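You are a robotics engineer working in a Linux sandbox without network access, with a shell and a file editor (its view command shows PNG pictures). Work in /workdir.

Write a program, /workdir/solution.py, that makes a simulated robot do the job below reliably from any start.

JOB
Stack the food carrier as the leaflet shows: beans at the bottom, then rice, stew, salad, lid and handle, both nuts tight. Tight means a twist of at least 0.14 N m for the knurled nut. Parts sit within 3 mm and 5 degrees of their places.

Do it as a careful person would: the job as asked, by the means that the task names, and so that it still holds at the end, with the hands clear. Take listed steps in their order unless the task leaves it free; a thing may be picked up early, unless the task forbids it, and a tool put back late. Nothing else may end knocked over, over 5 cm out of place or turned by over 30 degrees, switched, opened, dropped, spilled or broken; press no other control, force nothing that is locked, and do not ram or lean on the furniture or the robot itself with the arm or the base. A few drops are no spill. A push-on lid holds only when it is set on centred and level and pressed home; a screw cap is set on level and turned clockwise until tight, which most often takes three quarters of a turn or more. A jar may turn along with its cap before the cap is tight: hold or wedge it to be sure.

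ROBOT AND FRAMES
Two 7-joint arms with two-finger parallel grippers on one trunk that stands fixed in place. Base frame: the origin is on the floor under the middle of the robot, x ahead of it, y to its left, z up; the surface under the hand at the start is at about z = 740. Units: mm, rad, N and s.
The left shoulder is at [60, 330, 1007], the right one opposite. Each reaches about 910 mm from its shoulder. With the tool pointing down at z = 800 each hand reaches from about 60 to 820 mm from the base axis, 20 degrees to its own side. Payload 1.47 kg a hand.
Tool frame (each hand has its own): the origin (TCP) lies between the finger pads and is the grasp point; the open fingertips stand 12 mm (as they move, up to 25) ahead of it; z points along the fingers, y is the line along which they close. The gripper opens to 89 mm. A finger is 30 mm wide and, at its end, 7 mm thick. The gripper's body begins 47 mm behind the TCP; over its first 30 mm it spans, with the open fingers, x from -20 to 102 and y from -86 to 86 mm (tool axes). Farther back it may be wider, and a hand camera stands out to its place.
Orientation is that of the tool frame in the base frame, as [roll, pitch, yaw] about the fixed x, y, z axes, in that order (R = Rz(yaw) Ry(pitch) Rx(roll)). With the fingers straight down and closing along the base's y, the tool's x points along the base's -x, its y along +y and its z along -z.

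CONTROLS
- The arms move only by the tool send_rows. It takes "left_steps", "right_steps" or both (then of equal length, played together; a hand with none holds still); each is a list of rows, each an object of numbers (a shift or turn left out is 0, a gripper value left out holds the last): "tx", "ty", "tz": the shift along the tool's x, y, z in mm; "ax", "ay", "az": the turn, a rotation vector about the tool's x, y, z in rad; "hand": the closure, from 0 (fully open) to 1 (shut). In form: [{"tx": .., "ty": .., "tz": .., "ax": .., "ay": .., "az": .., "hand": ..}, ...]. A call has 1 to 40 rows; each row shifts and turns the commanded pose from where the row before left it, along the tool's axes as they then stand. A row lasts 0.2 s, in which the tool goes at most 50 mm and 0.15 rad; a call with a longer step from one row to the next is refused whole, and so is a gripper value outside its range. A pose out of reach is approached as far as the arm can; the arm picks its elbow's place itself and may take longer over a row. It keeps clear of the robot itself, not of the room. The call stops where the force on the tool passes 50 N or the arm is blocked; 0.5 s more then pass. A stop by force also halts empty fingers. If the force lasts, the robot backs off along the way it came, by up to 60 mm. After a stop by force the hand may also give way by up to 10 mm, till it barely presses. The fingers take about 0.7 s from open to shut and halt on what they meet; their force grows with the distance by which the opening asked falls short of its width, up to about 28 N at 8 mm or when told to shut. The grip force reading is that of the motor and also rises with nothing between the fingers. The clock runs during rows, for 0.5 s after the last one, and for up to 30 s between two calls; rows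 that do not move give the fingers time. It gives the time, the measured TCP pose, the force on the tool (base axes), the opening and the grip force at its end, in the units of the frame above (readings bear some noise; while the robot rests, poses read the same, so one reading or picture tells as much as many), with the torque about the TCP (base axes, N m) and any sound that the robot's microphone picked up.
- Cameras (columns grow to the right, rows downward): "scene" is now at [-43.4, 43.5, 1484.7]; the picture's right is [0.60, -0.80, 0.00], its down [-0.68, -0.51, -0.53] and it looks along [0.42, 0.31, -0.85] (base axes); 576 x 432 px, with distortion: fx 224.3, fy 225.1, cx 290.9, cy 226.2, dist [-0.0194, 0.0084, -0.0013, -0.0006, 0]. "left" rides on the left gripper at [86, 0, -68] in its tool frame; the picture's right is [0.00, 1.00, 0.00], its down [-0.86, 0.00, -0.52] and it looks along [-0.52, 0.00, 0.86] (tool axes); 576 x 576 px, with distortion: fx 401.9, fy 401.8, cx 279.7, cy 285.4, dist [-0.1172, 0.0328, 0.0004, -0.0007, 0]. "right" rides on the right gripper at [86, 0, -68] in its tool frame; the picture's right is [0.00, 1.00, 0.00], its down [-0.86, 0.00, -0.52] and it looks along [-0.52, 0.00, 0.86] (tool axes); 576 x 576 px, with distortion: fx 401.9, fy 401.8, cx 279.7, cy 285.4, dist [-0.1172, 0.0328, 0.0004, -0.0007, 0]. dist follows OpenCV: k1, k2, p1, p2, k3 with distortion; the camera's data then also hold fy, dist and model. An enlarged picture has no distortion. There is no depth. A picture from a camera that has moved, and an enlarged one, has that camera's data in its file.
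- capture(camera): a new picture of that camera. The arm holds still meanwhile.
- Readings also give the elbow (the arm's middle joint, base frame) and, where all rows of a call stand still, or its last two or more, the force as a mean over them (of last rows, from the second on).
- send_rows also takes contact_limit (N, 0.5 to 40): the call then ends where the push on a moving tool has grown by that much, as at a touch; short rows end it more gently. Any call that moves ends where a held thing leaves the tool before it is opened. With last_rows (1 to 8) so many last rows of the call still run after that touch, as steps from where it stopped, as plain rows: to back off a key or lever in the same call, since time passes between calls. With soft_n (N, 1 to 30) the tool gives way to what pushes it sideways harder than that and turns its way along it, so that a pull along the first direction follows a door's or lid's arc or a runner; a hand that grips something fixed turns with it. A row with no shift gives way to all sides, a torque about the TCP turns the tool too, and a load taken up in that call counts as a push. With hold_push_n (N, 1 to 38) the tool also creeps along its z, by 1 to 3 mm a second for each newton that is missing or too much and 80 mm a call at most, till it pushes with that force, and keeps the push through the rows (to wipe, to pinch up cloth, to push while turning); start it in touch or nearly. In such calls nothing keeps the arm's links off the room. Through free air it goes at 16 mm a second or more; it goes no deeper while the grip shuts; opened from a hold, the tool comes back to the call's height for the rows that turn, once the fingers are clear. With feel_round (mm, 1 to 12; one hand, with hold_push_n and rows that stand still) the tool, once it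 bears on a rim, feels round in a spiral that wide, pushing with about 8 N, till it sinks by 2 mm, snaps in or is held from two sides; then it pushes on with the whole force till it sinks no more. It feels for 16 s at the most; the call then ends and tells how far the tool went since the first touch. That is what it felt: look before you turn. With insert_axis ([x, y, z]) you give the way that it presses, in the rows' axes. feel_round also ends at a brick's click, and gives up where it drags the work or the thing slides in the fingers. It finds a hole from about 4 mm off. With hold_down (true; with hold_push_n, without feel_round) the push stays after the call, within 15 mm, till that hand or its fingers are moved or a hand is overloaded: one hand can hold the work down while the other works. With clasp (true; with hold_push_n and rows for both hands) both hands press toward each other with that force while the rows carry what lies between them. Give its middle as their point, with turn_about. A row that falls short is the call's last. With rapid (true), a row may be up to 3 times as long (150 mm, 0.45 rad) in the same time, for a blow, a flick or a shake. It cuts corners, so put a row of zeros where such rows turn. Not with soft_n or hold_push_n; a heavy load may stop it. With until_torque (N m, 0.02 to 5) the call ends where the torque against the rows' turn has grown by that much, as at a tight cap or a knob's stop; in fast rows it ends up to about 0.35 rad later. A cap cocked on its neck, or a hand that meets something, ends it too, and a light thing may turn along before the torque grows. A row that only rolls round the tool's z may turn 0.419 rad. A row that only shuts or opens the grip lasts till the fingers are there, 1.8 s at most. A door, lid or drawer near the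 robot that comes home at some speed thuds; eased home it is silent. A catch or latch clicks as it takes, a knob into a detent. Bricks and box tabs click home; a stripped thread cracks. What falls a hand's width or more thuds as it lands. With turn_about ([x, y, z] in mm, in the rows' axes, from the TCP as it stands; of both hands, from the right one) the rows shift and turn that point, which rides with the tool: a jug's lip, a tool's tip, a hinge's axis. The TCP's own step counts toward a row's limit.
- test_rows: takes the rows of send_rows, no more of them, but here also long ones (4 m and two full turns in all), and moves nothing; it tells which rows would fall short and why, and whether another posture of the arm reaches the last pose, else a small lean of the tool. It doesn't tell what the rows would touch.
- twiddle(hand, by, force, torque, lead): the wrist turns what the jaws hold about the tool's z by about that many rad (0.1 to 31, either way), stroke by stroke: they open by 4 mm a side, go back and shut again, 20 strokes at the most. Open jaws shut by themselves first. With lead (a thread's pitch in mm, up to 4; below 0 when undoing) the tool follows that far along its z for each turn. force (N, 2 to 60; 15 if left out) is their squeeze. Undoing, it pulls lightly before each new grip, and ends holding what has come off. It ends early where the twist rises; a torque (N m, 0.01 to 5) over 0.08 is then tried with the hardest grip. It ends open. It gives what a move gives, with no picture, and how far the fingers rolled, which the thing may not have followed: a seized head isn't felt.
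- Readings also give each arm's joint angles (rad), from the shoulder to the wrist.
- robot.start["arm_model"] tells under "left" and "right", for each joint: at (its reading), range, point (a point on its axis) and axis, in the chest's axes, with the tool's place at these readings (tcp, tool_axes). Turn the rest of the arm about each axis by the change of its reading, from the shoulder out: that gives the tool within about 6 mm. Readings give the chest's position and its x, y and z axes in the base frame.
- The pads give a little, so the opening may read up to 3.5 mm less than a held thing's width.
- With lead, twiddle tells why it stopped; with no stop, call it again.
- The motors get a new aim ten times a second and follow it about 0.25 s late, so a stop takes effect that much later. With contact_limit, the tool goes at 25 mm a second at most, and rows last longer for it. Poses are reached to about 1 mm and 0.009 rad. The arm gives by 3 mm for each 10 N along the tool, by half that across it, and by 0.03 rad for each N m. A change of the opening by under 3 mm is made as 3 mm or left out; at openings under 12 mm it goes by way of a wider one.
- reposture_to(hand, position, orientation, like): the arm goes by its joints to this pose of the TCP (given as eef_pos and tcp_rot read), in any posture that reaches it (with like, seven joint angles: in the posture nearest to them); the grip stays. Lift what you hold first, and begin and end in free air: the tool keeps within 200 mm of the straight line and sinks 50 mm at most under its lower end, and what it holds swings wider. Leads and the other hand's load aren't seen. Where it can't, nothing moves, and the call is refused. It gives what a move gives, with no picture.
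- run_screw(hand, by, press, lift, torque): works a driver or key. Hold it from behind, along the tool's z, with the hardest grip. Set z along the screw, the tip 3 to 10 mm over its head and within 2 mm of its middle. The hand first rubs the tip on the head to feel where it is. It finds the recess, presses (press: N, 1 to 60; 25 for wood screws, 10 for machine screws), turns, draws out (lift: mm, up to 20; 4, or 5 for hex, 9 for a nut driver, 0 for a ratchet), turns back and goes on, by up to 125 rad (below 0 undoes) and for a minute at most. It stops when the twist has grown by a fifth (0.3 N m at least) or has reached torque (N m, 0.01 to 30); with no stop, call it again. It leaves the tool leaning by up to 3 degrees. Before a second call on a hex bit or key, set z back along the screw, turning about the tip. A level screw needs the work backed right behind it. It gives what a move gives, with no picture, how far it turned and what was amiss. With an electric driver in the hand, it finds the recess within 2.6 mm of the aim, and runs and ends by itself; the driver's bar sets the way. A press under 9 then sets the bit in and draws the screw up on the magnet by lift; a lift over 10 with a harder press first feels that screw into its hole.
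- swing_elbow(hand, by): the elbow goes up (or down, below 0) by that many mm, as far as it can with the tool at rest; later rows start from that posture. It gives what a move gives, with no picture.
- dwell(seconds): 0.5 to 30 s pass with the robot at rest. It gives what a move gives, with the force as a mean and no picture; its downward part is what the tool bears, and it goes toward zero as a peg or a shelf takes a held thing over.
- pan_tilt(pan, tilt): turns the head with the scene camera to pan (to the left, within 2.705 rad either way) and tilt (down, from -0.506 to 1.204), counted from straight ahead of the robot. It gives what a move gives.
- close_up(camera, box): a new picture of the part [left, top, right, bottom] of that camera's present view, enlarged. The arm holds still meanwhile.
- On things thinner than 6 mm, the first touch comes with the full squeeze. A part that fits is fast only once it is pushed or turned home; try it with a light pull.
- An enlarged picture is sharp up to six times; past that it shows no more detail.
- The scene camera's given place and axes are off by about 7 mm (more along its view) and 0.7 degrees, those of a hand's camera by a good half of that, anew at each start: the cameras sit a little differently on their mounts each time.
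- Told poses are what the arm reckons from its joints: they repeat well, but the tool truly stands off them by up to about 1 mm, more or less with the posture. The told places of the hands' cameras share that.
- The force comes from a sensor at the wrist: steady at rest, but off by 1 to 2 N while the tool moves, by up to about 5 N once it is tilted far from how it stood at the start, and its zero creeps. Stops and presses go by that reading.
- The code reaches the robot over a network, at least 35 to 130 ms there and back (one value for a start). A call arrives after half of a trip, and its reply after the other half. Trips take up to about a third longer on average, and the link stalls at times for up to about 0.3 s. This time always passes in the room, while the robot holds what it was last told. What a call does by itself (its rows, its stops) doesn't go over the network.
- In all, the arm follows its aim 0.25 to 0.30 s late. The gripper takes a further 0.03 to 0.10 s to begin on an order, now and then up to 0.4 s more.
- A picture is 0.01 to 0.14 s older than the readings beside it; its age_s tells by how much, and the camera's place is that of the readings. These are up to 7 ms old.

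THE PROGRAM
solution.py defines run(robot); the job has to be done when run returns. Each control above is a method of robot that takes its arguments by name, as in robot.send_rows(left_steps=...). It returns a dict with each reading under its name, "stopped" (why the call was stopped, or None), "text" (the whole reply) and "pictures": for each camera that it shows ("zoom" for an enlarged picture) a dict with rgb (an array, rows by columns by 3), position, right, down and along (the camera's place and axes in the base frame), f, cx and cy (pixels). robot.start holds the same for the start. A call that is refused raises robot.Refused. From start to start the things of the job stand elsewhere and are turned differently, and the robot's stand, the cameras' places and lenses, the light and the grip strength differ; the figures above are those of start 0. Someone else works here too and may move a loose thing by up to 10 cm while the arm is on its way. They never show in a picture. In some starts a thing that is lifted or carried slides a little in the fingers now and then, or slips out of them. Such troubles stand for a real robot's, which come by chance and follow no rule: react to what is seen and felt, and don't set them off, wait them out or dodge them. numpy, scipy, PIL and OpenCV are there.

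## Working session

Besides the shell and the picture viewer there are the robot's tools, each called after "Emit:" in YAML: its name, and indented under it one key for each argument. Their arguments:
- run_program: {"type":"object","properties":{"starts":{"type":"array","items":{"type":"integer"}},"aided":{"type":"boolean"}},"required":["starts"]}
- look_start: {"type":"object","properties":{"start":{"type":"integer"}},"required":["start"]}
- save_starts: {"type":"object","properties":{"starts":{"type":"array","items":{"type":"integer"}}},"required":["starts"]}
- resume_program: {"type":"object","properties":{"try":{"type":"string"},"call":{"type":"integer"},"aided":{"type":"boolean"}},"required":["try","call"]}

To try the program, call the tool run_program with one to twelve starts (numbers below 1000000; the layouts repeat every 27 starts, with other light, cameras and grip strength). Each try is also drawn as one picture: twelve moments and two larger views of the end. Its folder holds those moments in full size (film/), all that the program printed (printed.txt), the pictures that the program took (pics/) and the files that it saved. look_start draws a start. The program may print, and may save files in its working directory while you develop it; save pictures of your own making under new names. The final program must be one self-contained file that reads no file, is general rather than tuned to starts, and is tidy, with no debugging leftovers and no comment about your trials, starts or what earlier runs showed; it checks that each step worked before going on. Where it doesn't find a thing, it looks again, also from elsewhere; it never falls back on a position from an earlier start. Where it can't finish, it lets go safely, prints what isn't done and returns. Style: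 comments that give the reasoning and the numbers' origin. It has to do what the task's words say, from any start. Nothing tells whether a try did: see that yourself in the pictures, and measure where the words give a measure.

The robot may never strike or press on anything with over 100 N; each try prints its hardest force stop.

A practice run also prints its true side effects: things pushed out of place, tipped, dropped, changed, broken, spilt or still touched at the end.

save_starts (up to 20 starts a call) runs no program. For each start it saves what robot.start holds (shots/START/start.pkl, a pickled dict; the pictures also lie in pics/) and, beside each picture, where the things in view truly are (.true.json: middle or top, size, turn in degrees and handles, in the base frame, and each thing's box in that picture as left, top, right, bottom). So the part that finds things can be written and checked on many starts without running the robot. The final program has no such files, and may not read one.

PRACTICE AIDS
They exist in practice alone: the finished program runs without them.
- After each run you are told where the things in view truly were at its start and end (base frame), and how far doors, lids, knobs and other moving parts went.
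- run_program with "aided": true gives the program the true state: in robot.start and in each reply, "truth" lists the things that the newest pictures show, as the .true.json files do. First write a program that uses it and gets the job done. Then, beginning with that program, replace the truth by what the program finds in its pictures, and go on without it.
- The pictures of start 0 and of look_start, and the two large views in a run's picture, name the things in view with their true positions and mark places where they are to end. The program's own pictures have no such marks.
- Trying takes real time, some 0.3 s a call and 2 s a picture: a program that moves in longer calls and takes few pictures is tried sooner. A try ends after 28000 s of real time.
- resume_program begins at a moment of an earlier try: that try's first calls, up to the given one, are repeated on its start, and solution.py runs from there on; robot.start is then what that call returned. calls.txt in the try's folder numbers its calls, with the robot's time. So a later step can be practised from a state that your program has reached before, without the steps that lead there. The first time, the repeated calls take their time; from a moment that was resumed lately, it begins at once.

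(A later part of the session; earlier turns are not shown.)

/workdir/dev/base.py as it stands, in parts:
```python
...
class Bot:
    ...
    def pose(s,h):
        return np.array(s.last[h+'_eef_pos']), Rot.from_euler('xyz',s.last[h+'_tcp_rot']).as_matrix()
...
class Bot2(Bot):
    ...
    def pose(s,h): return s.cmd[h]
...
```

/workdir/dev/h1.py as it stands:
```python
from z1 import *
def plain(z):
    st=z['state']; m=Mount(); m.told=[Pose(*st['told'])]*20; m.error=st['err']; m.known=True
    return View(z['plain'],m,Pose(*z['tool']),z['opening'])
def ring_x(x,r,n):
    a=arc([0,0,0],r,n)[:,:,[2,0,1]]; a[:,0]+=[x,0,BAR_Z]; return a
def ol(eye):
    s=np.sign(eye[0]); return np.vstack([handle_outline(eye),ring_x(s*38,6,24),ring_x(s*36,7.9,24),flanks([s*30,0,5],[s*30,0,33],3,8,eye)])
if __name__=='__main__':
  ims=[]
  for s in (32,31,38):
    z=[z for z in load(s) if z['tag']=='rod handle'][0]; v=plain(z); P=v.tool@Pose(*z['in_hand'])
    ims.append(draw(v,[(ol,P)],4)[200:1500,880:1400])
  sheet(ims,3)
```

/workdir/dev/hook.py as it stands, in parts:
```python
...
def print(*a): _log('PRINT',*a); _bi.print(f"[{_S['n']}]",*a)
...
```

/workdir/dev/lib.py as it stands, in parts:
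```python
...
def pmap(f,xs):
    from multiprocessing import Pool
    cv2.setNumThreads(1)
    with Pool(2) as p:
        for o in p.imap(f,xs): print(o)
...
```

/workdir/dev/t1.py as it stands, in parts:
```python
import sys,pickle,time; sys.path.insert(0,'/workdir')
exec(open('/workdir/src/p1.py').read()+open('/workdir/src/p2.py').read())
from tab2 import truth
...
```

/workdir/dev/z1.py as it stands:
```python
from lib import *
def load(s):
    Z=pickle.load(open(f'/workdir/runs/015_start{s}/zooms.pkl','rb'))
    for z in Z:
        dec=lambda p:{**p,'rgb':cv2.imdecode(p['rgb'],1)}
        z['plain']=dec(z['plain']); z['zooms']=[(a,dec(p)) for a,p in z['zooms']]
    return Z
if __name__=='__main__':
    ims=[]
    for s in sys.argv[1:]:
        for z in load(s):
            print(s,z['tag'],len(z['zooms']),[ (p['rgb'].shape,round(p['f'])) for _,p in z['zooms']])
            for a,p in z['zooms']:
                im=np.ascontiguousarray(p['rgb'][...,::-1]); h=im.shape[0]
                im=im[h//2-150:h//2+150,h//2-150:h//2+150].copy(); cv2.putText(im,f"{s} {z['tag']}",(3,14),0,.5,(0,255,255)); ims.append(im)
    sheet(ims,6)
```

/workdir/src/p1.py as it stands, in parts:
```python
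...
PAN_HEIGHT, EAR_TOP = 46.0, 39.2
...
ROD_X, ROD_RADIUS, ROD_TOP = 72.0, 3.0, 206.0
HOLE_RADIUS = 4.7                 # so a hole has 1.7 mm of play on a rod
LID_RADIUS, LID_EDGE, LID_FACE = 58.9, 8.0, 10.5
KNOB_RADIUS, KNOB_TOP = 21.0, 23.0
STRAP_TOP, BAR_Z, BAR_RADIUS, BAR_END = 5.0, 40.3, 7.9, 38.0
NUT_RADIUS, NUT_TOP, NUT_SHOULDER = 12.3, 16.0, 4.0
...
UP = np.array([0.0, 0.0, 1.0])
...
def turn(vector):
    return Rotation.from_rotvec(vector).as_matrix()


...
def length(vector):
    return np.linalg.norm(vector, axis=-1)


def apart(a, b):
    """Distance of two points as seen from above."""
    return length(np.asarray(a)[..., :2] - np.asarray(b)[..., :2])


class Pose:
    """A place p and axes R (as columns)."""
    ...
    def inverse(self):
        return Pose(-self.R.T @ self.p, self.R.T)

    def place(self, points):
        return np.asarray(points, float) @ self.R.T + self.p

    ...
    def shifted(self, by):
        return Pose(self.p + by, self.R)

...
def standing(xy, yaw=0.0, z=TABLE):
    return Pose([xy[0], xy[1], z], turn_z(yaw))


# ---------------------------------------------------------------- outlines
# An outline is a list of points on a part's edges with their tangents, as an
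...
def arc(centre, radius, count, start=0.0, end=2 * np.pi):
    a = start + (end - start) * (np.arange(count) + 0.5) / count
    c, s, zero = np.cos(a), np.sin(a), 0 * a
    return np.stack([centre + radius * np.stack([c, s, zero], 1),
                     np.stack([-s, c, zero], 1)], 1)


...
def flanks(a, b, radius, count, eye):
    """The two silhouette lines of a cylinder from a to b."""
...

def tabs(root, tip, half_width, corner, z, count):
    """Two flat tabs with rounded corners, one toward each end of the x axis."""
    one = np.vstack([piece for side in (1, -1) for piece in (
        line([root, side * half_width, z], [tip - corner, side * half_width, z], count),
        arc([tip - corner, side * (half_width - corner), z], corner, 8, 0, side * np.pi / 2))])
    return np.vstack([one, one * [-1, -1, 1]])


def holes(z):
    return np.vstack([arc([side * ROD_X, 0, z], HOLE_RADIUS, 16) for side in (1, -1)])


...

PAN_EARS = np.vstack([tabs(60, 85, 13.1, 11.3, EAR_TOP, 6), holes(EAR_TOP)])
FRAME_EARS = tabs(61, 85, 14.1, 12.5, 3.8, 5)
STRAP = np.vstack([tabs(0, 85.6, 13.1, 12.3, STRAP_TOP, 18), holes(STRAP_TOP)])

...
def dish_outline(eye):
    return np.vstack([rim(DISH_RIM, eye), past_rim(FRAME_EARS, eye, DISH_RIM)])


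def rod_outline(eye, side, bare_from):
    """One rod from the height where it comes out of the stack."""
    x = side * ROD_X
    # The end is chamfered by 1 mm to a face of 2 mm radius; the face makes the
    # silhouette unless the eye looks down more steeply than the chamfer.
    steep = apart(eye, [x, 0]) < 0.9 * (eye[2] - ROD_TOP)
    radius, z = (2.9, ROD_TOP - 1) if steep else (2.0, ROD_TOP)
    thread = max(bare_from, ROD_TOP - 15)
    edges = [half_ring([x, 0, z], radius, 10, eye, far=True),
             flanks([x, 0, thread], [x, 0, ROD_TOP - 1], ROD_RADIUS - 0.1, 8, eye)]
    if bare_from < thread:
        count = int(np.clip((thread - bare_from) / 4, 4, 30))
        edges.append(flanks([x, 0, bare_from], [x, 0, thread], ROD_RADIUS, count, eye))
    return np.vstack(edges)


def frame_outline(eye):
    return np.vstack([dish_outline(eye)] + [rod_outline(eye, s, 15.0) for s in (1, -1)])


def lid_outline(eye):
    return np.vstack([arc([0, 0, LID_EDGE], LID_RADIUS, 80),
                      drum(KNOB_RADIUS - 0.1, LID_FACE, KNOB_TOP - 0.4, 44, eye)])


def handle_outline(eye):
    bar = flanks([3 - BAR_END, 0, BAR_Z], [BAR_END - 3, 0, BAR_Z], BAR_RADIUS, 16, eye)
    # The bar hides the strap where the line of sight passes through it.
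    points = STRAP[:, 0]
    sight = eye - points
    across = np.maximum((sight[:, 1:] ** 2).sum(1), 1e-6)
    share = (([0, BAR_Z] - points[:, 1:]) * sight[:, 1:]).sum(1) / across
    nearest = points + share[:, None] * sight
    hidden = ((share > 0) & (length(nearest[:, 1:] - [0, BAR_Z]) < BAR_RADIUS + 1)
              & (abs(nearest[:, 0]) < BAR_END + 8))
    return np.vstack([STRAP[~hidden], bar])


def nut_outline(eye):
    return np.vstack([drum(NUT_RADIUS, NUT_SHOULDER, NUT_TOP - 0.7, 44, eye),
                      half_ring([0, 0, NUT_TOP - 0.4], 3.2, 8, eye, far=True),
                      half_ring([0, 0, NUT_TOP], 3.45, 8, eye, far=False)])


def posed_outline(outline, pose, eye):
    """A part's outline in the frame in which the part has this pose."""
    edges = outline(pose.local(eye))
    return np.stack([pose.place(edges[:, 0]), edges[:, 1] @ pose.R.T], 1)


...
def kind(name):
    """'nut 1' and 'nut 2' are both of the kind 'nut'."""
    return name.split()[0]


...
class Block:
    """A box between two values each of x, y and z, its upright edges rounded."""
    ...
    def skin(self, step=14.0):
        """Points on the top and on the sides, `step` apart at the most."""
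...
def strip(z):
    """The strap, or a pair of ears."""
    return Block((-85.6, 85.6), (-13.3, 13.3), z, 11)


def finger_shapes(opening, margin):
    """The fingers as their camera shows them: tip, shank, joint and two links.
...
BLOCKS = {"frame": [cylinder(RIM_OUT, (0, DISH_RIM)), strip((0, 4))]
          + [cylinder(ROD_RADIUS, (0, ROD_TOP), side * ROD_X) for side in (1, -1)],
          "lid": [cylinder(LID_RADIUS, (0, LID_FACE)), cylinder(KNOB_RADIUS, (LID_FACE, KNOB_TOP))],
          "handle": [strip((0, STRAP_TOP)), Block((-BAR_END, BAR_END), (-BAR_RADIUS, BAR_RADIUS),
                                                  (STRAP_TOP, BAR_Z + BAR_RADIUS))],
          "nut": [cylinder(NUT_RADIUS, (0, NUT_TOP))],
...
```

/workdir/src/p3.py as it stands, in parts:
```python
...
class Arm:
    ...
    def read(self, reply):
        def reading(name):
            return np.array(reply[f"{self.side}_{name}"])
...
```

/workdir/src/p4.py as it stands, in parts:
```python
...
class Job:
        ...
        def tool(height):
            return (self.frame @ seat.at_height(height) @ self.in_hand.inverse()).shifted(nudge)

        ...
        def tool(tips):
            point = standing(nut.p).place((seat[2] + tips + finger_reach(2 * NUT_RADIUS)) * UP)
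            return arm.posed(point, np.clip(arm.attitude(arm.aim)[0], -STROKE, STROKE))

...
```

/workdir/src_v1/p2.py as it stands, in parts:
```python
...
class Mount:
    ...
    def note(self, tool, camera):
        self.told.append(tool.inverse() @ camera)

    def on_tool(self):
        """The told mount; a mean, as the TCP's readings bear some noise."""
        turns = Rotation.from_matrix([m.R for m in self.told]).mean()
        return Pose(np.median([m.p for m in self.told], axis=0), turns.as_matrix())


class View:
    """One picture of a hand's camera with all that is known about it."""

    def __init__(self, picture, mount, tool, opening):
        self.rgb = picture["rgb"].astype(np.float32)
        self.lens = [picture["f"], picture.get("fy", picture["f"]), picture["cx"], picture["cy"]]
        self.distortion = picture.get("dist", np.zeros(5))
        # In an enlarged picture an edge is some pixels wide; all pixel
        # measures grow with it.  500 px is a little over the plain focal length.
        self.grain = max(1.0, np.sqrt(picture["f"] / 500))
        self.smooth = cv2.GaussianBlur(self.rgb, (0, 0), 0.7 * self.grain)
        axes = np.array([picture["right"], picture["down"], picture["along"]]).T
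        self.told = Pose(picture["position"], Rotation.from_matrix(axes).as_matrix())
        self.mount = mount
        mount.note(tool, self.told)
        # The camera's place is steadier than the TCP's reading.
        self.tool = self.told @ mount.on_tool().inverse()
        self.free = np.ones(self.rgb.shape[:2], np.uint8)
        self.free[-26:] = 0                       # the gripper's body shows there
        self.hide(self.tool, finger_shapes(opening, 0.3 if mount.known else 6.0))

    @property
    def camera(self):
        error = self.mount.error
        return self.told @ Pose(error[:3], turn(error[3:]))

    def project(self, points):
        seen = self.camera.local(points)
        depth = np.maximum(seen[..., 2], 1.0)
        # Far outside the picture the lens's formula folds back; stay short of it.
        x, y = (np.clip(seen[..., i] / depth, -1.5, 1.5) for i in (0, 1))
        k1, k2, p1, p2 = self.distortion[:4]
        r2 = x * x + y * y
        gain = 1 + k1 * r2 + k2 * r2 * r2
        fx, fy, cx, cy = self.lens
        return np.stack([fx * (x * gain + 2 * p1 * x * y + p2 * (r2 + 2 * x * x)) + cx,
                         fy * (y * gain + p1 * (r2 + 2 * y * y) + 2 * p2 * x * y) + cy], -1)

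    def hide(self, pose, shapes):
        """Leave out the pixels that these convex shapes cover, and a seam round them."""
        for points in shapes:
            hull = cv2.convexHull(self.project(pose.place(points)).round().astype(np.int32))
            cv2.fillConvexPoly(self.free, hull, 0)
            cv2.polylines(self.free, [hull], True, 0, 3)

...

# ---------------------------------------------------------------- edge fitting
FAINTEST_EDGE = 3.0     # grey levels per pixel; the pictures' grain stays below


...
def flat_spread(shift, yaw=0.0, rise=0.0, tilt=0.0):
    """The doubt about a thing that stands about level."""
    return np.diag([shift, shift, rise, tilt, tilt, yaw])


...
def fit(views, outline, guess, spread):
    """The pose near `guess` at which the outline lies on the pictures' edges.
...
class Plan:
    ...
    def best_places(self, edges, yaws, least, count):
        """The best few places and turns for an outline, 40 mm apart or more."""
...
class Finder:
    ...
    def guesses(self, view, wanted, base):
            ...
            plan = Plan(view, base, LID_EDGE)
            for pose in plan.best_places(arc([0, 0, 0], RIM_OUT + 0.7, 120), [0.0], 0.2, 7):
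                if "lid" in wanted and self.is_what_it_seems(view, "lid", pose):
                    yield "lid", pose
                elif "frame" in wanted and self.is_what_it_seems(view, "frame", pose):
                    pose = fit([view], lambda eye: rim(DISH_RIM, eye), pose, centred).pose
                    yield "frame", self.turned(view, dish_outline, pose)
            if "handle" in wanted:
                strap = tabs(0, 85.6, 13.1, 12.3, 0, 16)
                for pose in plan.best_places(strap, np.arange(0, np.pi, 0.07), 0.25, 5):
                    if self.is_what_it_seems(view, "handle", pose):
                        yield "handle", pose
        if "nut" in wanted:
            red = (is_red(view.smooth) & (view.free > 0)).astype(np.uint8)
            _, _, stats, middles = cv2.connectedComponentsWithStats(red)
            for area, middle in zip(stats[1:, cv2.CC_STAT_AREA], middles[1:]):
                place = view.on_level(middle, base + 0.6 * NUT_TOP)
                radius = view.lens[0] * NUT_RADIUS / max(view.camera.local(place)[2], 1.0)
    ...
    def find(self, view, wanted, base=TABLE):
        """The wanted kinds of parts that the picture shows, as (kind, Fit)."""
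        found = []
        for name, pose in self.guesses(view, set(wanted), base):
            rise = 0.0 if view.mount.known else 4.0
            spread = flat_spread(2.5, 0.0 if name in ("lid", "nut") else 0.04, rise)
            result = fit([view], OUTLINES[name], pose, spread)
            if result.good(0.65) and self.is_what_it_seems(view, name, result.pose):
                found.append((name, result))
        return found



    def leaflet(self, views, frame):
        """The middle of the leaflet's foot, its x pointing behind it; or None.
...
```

```bash
cd /workdir
cp -r src src_v2 && python - <<'EOF'
import re
p='/workdir/src/p1.py'; s=open(p).read()
s=s.replace("STRAP_TOP, BAR_Z, BAR_RADIUS, BAR_END = 5.0, 40.3, 7.9, 38.0","STRAP_END, STRAP_TOP = 86.0, 5.0\nBAR_Z, BAR_RADIUS, BAR_END = 40.3, 7.9, 36.0")
s=s.replace("HOLE_RADIUS = 4.7                 # so a hole has 1.7 mm of play on a rod","HOLE_RADIUS = 4.5                 # so a hole has 1.5 mm of play on a rod")
s=s.replace('''def tabs(root''','''def chamfered_end(radius, chamfer, count, eye):
    """The end, at the origin, of a cylinder below it: its flat face and its silhouette."""
    face, shoulder = arc([0, 0, 0], radius - chamfer, count), arc([0, 0, -chamfer], radius, count)
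    outward = np.cross(face[:, 1], UP)

    def seen(ring, normals):
        return ((eye - ring[:, 0]) * normals).sum(1) > 0

    return np.vstack([face[seen(face, UP) | seen(face, outward + UP)],
                      shoulder[seen(shoulder, outward + UP) != seen(shoulder, outward)]])


def tabs(root''')
s=s.replace('''def holes(z):
    return np.vstack([arc([side * ROD_X, 0, z], HOLE_RADIUS, 16) for side in (1, -1)])''','''def holes(z, radius):
    return np.vstack([arc([side * ROD_X, 0, z], radius, 16) for side in (1, -1)])''')
s=s.replace("holes(EAR_TOP)])","holes(EAR_TOP, HOLE_RADIUS + 0.2)])")
s=s.replace("STRAP = np.vstack([tabs(0, 85.6, 13.1, 12.3, STRAP_TOP, 18), holes(STRAP_TOP)])","STRAP = tabs(0, STRAP_END, 13.1, 12.6, 0, 18)")
a=s.index("def rod_outline"); b=s.index("def lid_outline")
s=s[:a]+'''def frame_outline(eye):
    return np.vstack([dish_outline(eye)] + [flanks([x, 0, 15], [x, 0, ROD_TOP], ROD_RADIUS, 38, eye)
                                            for x in (ROD_X, -ROD_X)])


def tip_outline(eye):
    """The last 10 mm of a rod, as an enlarged picture shows them."""
    radius = ROD_RADIUS - 0.05
    return np.vstack([chamfered_end(radius, 1.0, 32, eye), flanks([0, 0, -10], [0, 0, -1], radius, 8, eye)])


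'''+s[b:]
a=s.index("def handle_outline"); b=s.index("def nut_outline")
s=s[:a]+'''def past_bar(edges, eye):
    """Those edges under a handle's bar that it doesn't hide."""
    points = edges[:, 0]
    sight = eye - points
    across = np.maximum((sight[:, 1:] ** 2).sum(1), 1e-6)
    share = (([0, BAR_Z] - points[:, 1:]) * sight[:, 1:]).sum(1) / across
    nearest = points + share[:, None] * sight
    return edges[(share < 0) | (length(nearest[:, 1:] - [0, BAR_Z]) > BAR_RADIUS + 1)
                 | (abs(nearest[:, 0]) > BAR_END + 8)]


def handle_outline(eye):
    """From any side, as the handle may have fallen over."""
    outward = np.cross(STRAP[:, 1], UP)
    outward *= np.sign((outward * STRAP[:, 0]).sum(1))[:, None]
    sight = eye - STRAP[:, 0]
    # A side of the strap shows both its edges once it is seen at 6 degrees or more.
    side_seen = (sight * outward).sum(1) > 0.1 * length(sight)
    near, far = (STRAP_TOP, 0.0) if eye[2] > STRAP_TOP / 2 else (0.0, STRAP_TOP)
    strap = np.vstack([STRAP + [near * UP, 0 * UP], STRAP[side_seen] + [far * UP, 0 * UP],
                       holes(near, HOLE_RADIUS - 0.2)])
    ends = [posed_outline(lambda e: chamfered_end(BAR_RADIUS, 2.0, 24, e),
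                          Pose([side * BAR_END, 0, BAR_Z], turn([0, side * np.pi / 2, 0])), eye)
            for side in (1, -1)]
    return np.vstack([past_bar(strap, eye), *ends,
                      flanks([2 - BAR_END, 0, BAR_Z], [BAR_END - 2, 0, BAR_Z], BAR_RADIUS, 16, eye)])


'''+s[b:]
s=s.replace("return Block((-85.6, 85.6), (-13.3, 13.3), z, 11)","return Block((-STRAP_END, STRAP_END), (-13.3, 13.3), z, 11)")
s=s.replace('''# ---------------------------------------------------------------- outlines''','''# A handle that has fallen over rests on its bar and on an edge of its strap.
ON_ITS_SIDE = Pose([0, 0, 13.6], turn([np.radians(98), 0, 0]))


# ---------------------------------------------------------------- outlines''')
open(p,'w').write(s)

p='/workdir/src/p2.py'; s=open(p).read()
a=s.index("class View:"); b=s.index("    def project(self")
s=s[:a]+'''class View:
    """One picture of a hand's camera with all that is known about it."""

    def __init__(self, picture, mount, tool, opening):
        self.develop(picture)
        self.mount = mount
        mount.note(tool, self.told)
        # The camera's place is steadier than the TCP's reading.
        self.tool = self.told @ mount.on_tool().inverse()
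        self.free[-26:] = 0                       # the gripper's body shows there
        self.hide(self.tool, finger_shapes(opening, 0.3 if mount.known else 6.0))

    def develop(self, picture):
        self.rgb = picture["rgb"].astype(np.float32)
        self.lens = [picture["f"], picture.get("fy", picture["f"]), picture["cx"], picture["cy"]]
        self.distortion = picture.get("dist", np.zeros(5))
        # In an enlarged picture an edge is some pixels wide; all pixel
        # measures grow with it.  500 px is a little over the plain focal length.
        self.grain = max(1.0, np.sqrt(picture["f"] / 500))
        self.smooth = cv2.GaussianBlur(self.rgb, (0, 0), 0.7 * self.grain)
        axes = np.array([picture["right"], picture["down"], picture["along"]]).T
        self.told = Pose(picture["position"], Rotation.from_matrix(axes).as_matrix())
        self.free, self.covers = np.ones(self.rgb.shape[:2], np.uint8), []

    @property
    def camera(self):
        error = self.mount.error
        return self.told @ Pose(error[:3], turn(error[3:]))

'''+s[b:]
s=s.replace('''        for points in shapes:
            hull =''','''        self.covers.append((pose, shapes))
        for points in shapes:
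            hull =''')
s=s.replace('''

# ---------------------------------------------------------------- edge fitting''','''

class CloseUp(View):
    """An enlarged part of a view: the same camera, turned toward that part."""

    def __init__(self, picture, whole):
        self.develop(picture)
        self.whole = whole
        for cover in whole.covers:
            self.hide(*cover)

    @property
    def camera(self):
        return self.whole.camera @ self.whole.told.inverse() @ self.told


# ---------------------------------------------------------------- edge fitting''')
s=s.replace("strap = tabs(0, 85.6, 13.1, 12.3, 0, 16)\n                for pose in plan.best_places(strap,","for pose in plan.best_places(STRAP,")
s=s.replace("        return found\n\n\n\n","        return found\n\n")
open(p,'w').write(s)
EOF
cd dev && cat > z3.py <<'EOF'
from h1 import *
def one(s):
    o=[]; last=None
    for z in load(s):
        if z['tag']==last: continue
        last=z['tag']; w=plain(z); fr=Pose(*z['state']['places']['frame'])
        if z['held']: w.hide(w.tool@Pose(*z['in_hand']),[b.skin() for b in BLOCKS[kind(z['held'])]])
        T=[]
        for a,p in z['zooms']:
            v=CloseUp(p,w); tip=standing(fr.place([a*ROD_X,0,0]),z=946.)
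            rs=[fit([v],tip_outline,tip.shifted(np.array([dx,dy,0])),flat_spread(2.)) for dx,dy in((0,0),(3,3),(-3,3),(3,-3),(-3,-3),(7,0),(0,7),(-7,0),(0,-7))]
            b=max(rs,key=lambda r:r.quality); T.append(b.pose.p)
            wrong=max([0]+[r.quality for r in rs if apart(r.pose.p,b.pose.p)>.5])
            o.append(f"{z['tag'][:1]}{z['tag'].split(' ',1)[1][:2]} {b.quality*100:.0f}/{wrong*100:.0f} d{apart(b.pose.p,tip.p):.1f}")
        if len(T)==2: o[-1]+=f" L{apart(*T):.1f}"
    return f"{s}: "+' | '.join(o)
pmap(one,[29,30,31,32,33,34,38,46,50,51])
z=load(29)[0]; print(z['plain']['along'],z['zooms'][0][1]['along'])
EOF
python z3.py
```

```text
29: rbe 85/45 d0.4 | ist 78/38 d0.7 | ist 77/47 d0.2 L144.4 | rsa 98/33 d2.4 | rli 98/40 d0.3 | ili 90/62 d0.5 | rha 91/54 d0.1 | iha 88/44 d0.5 | rnu 92/55 d0.1 | rnu 92/49 d1.0
30: rbe 82/36 d0.2 | ist 87/67 d0.6 | rsa 88/57 d0.3 | rli 91/46 d0.0 | ili 68/54 d0.6 | ili 88/41 d0.1 L144.6 | rha 95/52 d0.1 | iha 85/54 d0.5 | rnu 92/55 d0.1 | rnu 88/50 d0.5
31: rbe 86/38 d0.0 | ist 98/45 d0.1 | ist 82/48 d0.2 L144.0 | rsa 98/58 d0.2 | rli 97/53 d0.4 | ili 95/46 d0.7 | ili 90/52 d0.7 L144.9 | rha 94/58 d0.1 | iha 69/57 d0.3 | rnu 85/61 d0.9 | rnu 86/51 d0.7
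32: rbe 83/46 d1.1 | ist 79/59 d0.5 | ist 83/28 d0.3 L144.1 | rsa 91/41 d0.3 | rli 97/43 d0.8 | ili 75/56 d0.6 | ili 75/45 d0.6 L143.9 | rha 94/38 d2.4
33: rbe 89/54 d0.5 | ist 95/69 d0.3 | ist 86/40 d0.7 L144.2 | rsa 89/37 d0.2 | rli 91/47 d0.7 | ili 92/50 d0.3 | ili 94/55 d0.8 L144.2 | rha 92/38 d0.1 | iha 73/62 d3.3 | rnu 86/42 d1.0 | rnu 88/28 d1.5
34: rbe 86/42 d1.4 | ist 79/58 d0.5 | rsa 75/52 d0.2 | rli 86/51 d0.2 | ili 77/57 d0.2 | rha 91/52 d0.2 | iha 73/49 d0.5 | rnu 83/55 d1.1
38: rbe 89/49 d0.4 | ist 82/55 d0.6 | rsa 97/54 d0.4 | rli 100/42 d0.5 | ili 77/56 d0.1 | ili 95/43 d0.7 L144.1 | rha 98/46 d0.3 | iha 82/58 d0.6 | rnu 85/61 d0.1 | rnu 86/60 d1.2
46: rbe 94/42 d0.4 | ist 94/77 d0.6 | rsa 94/55 d0.6 | rli 92/45 d0.5 | ili 86/55 d0.3 | ili 89/55 d0.2 L144.2
50: rbe 94/39 d0.8 | ist 82/62 d0.1 | rsa 92/43 d0.7 | rli 88/45 d0.4 | ili 100/52 d0.5 | ili 72/56 d0.3 L143.9 | rha 95/46 d0.2 | iha 89/46 d0.8 | rnu 83/42 d0.9 | rnu 91/59 d0.2
51: rbe 82/38 d0.2 | ist 82/52 d0.7 | rsa 83/51 d0.2 | rli 94/51 d0.7 | ili 90/66 d0.5 | ili 84/52 d0.3 L143.5 | rha 92/49 d0.7 | iha 85/57 d0.5 | rnu 78/42 d2.7 | rnu 88/55 d0.3
[-0.52  0.01 -0.85] [-0.52  0.01 -0.85]
```

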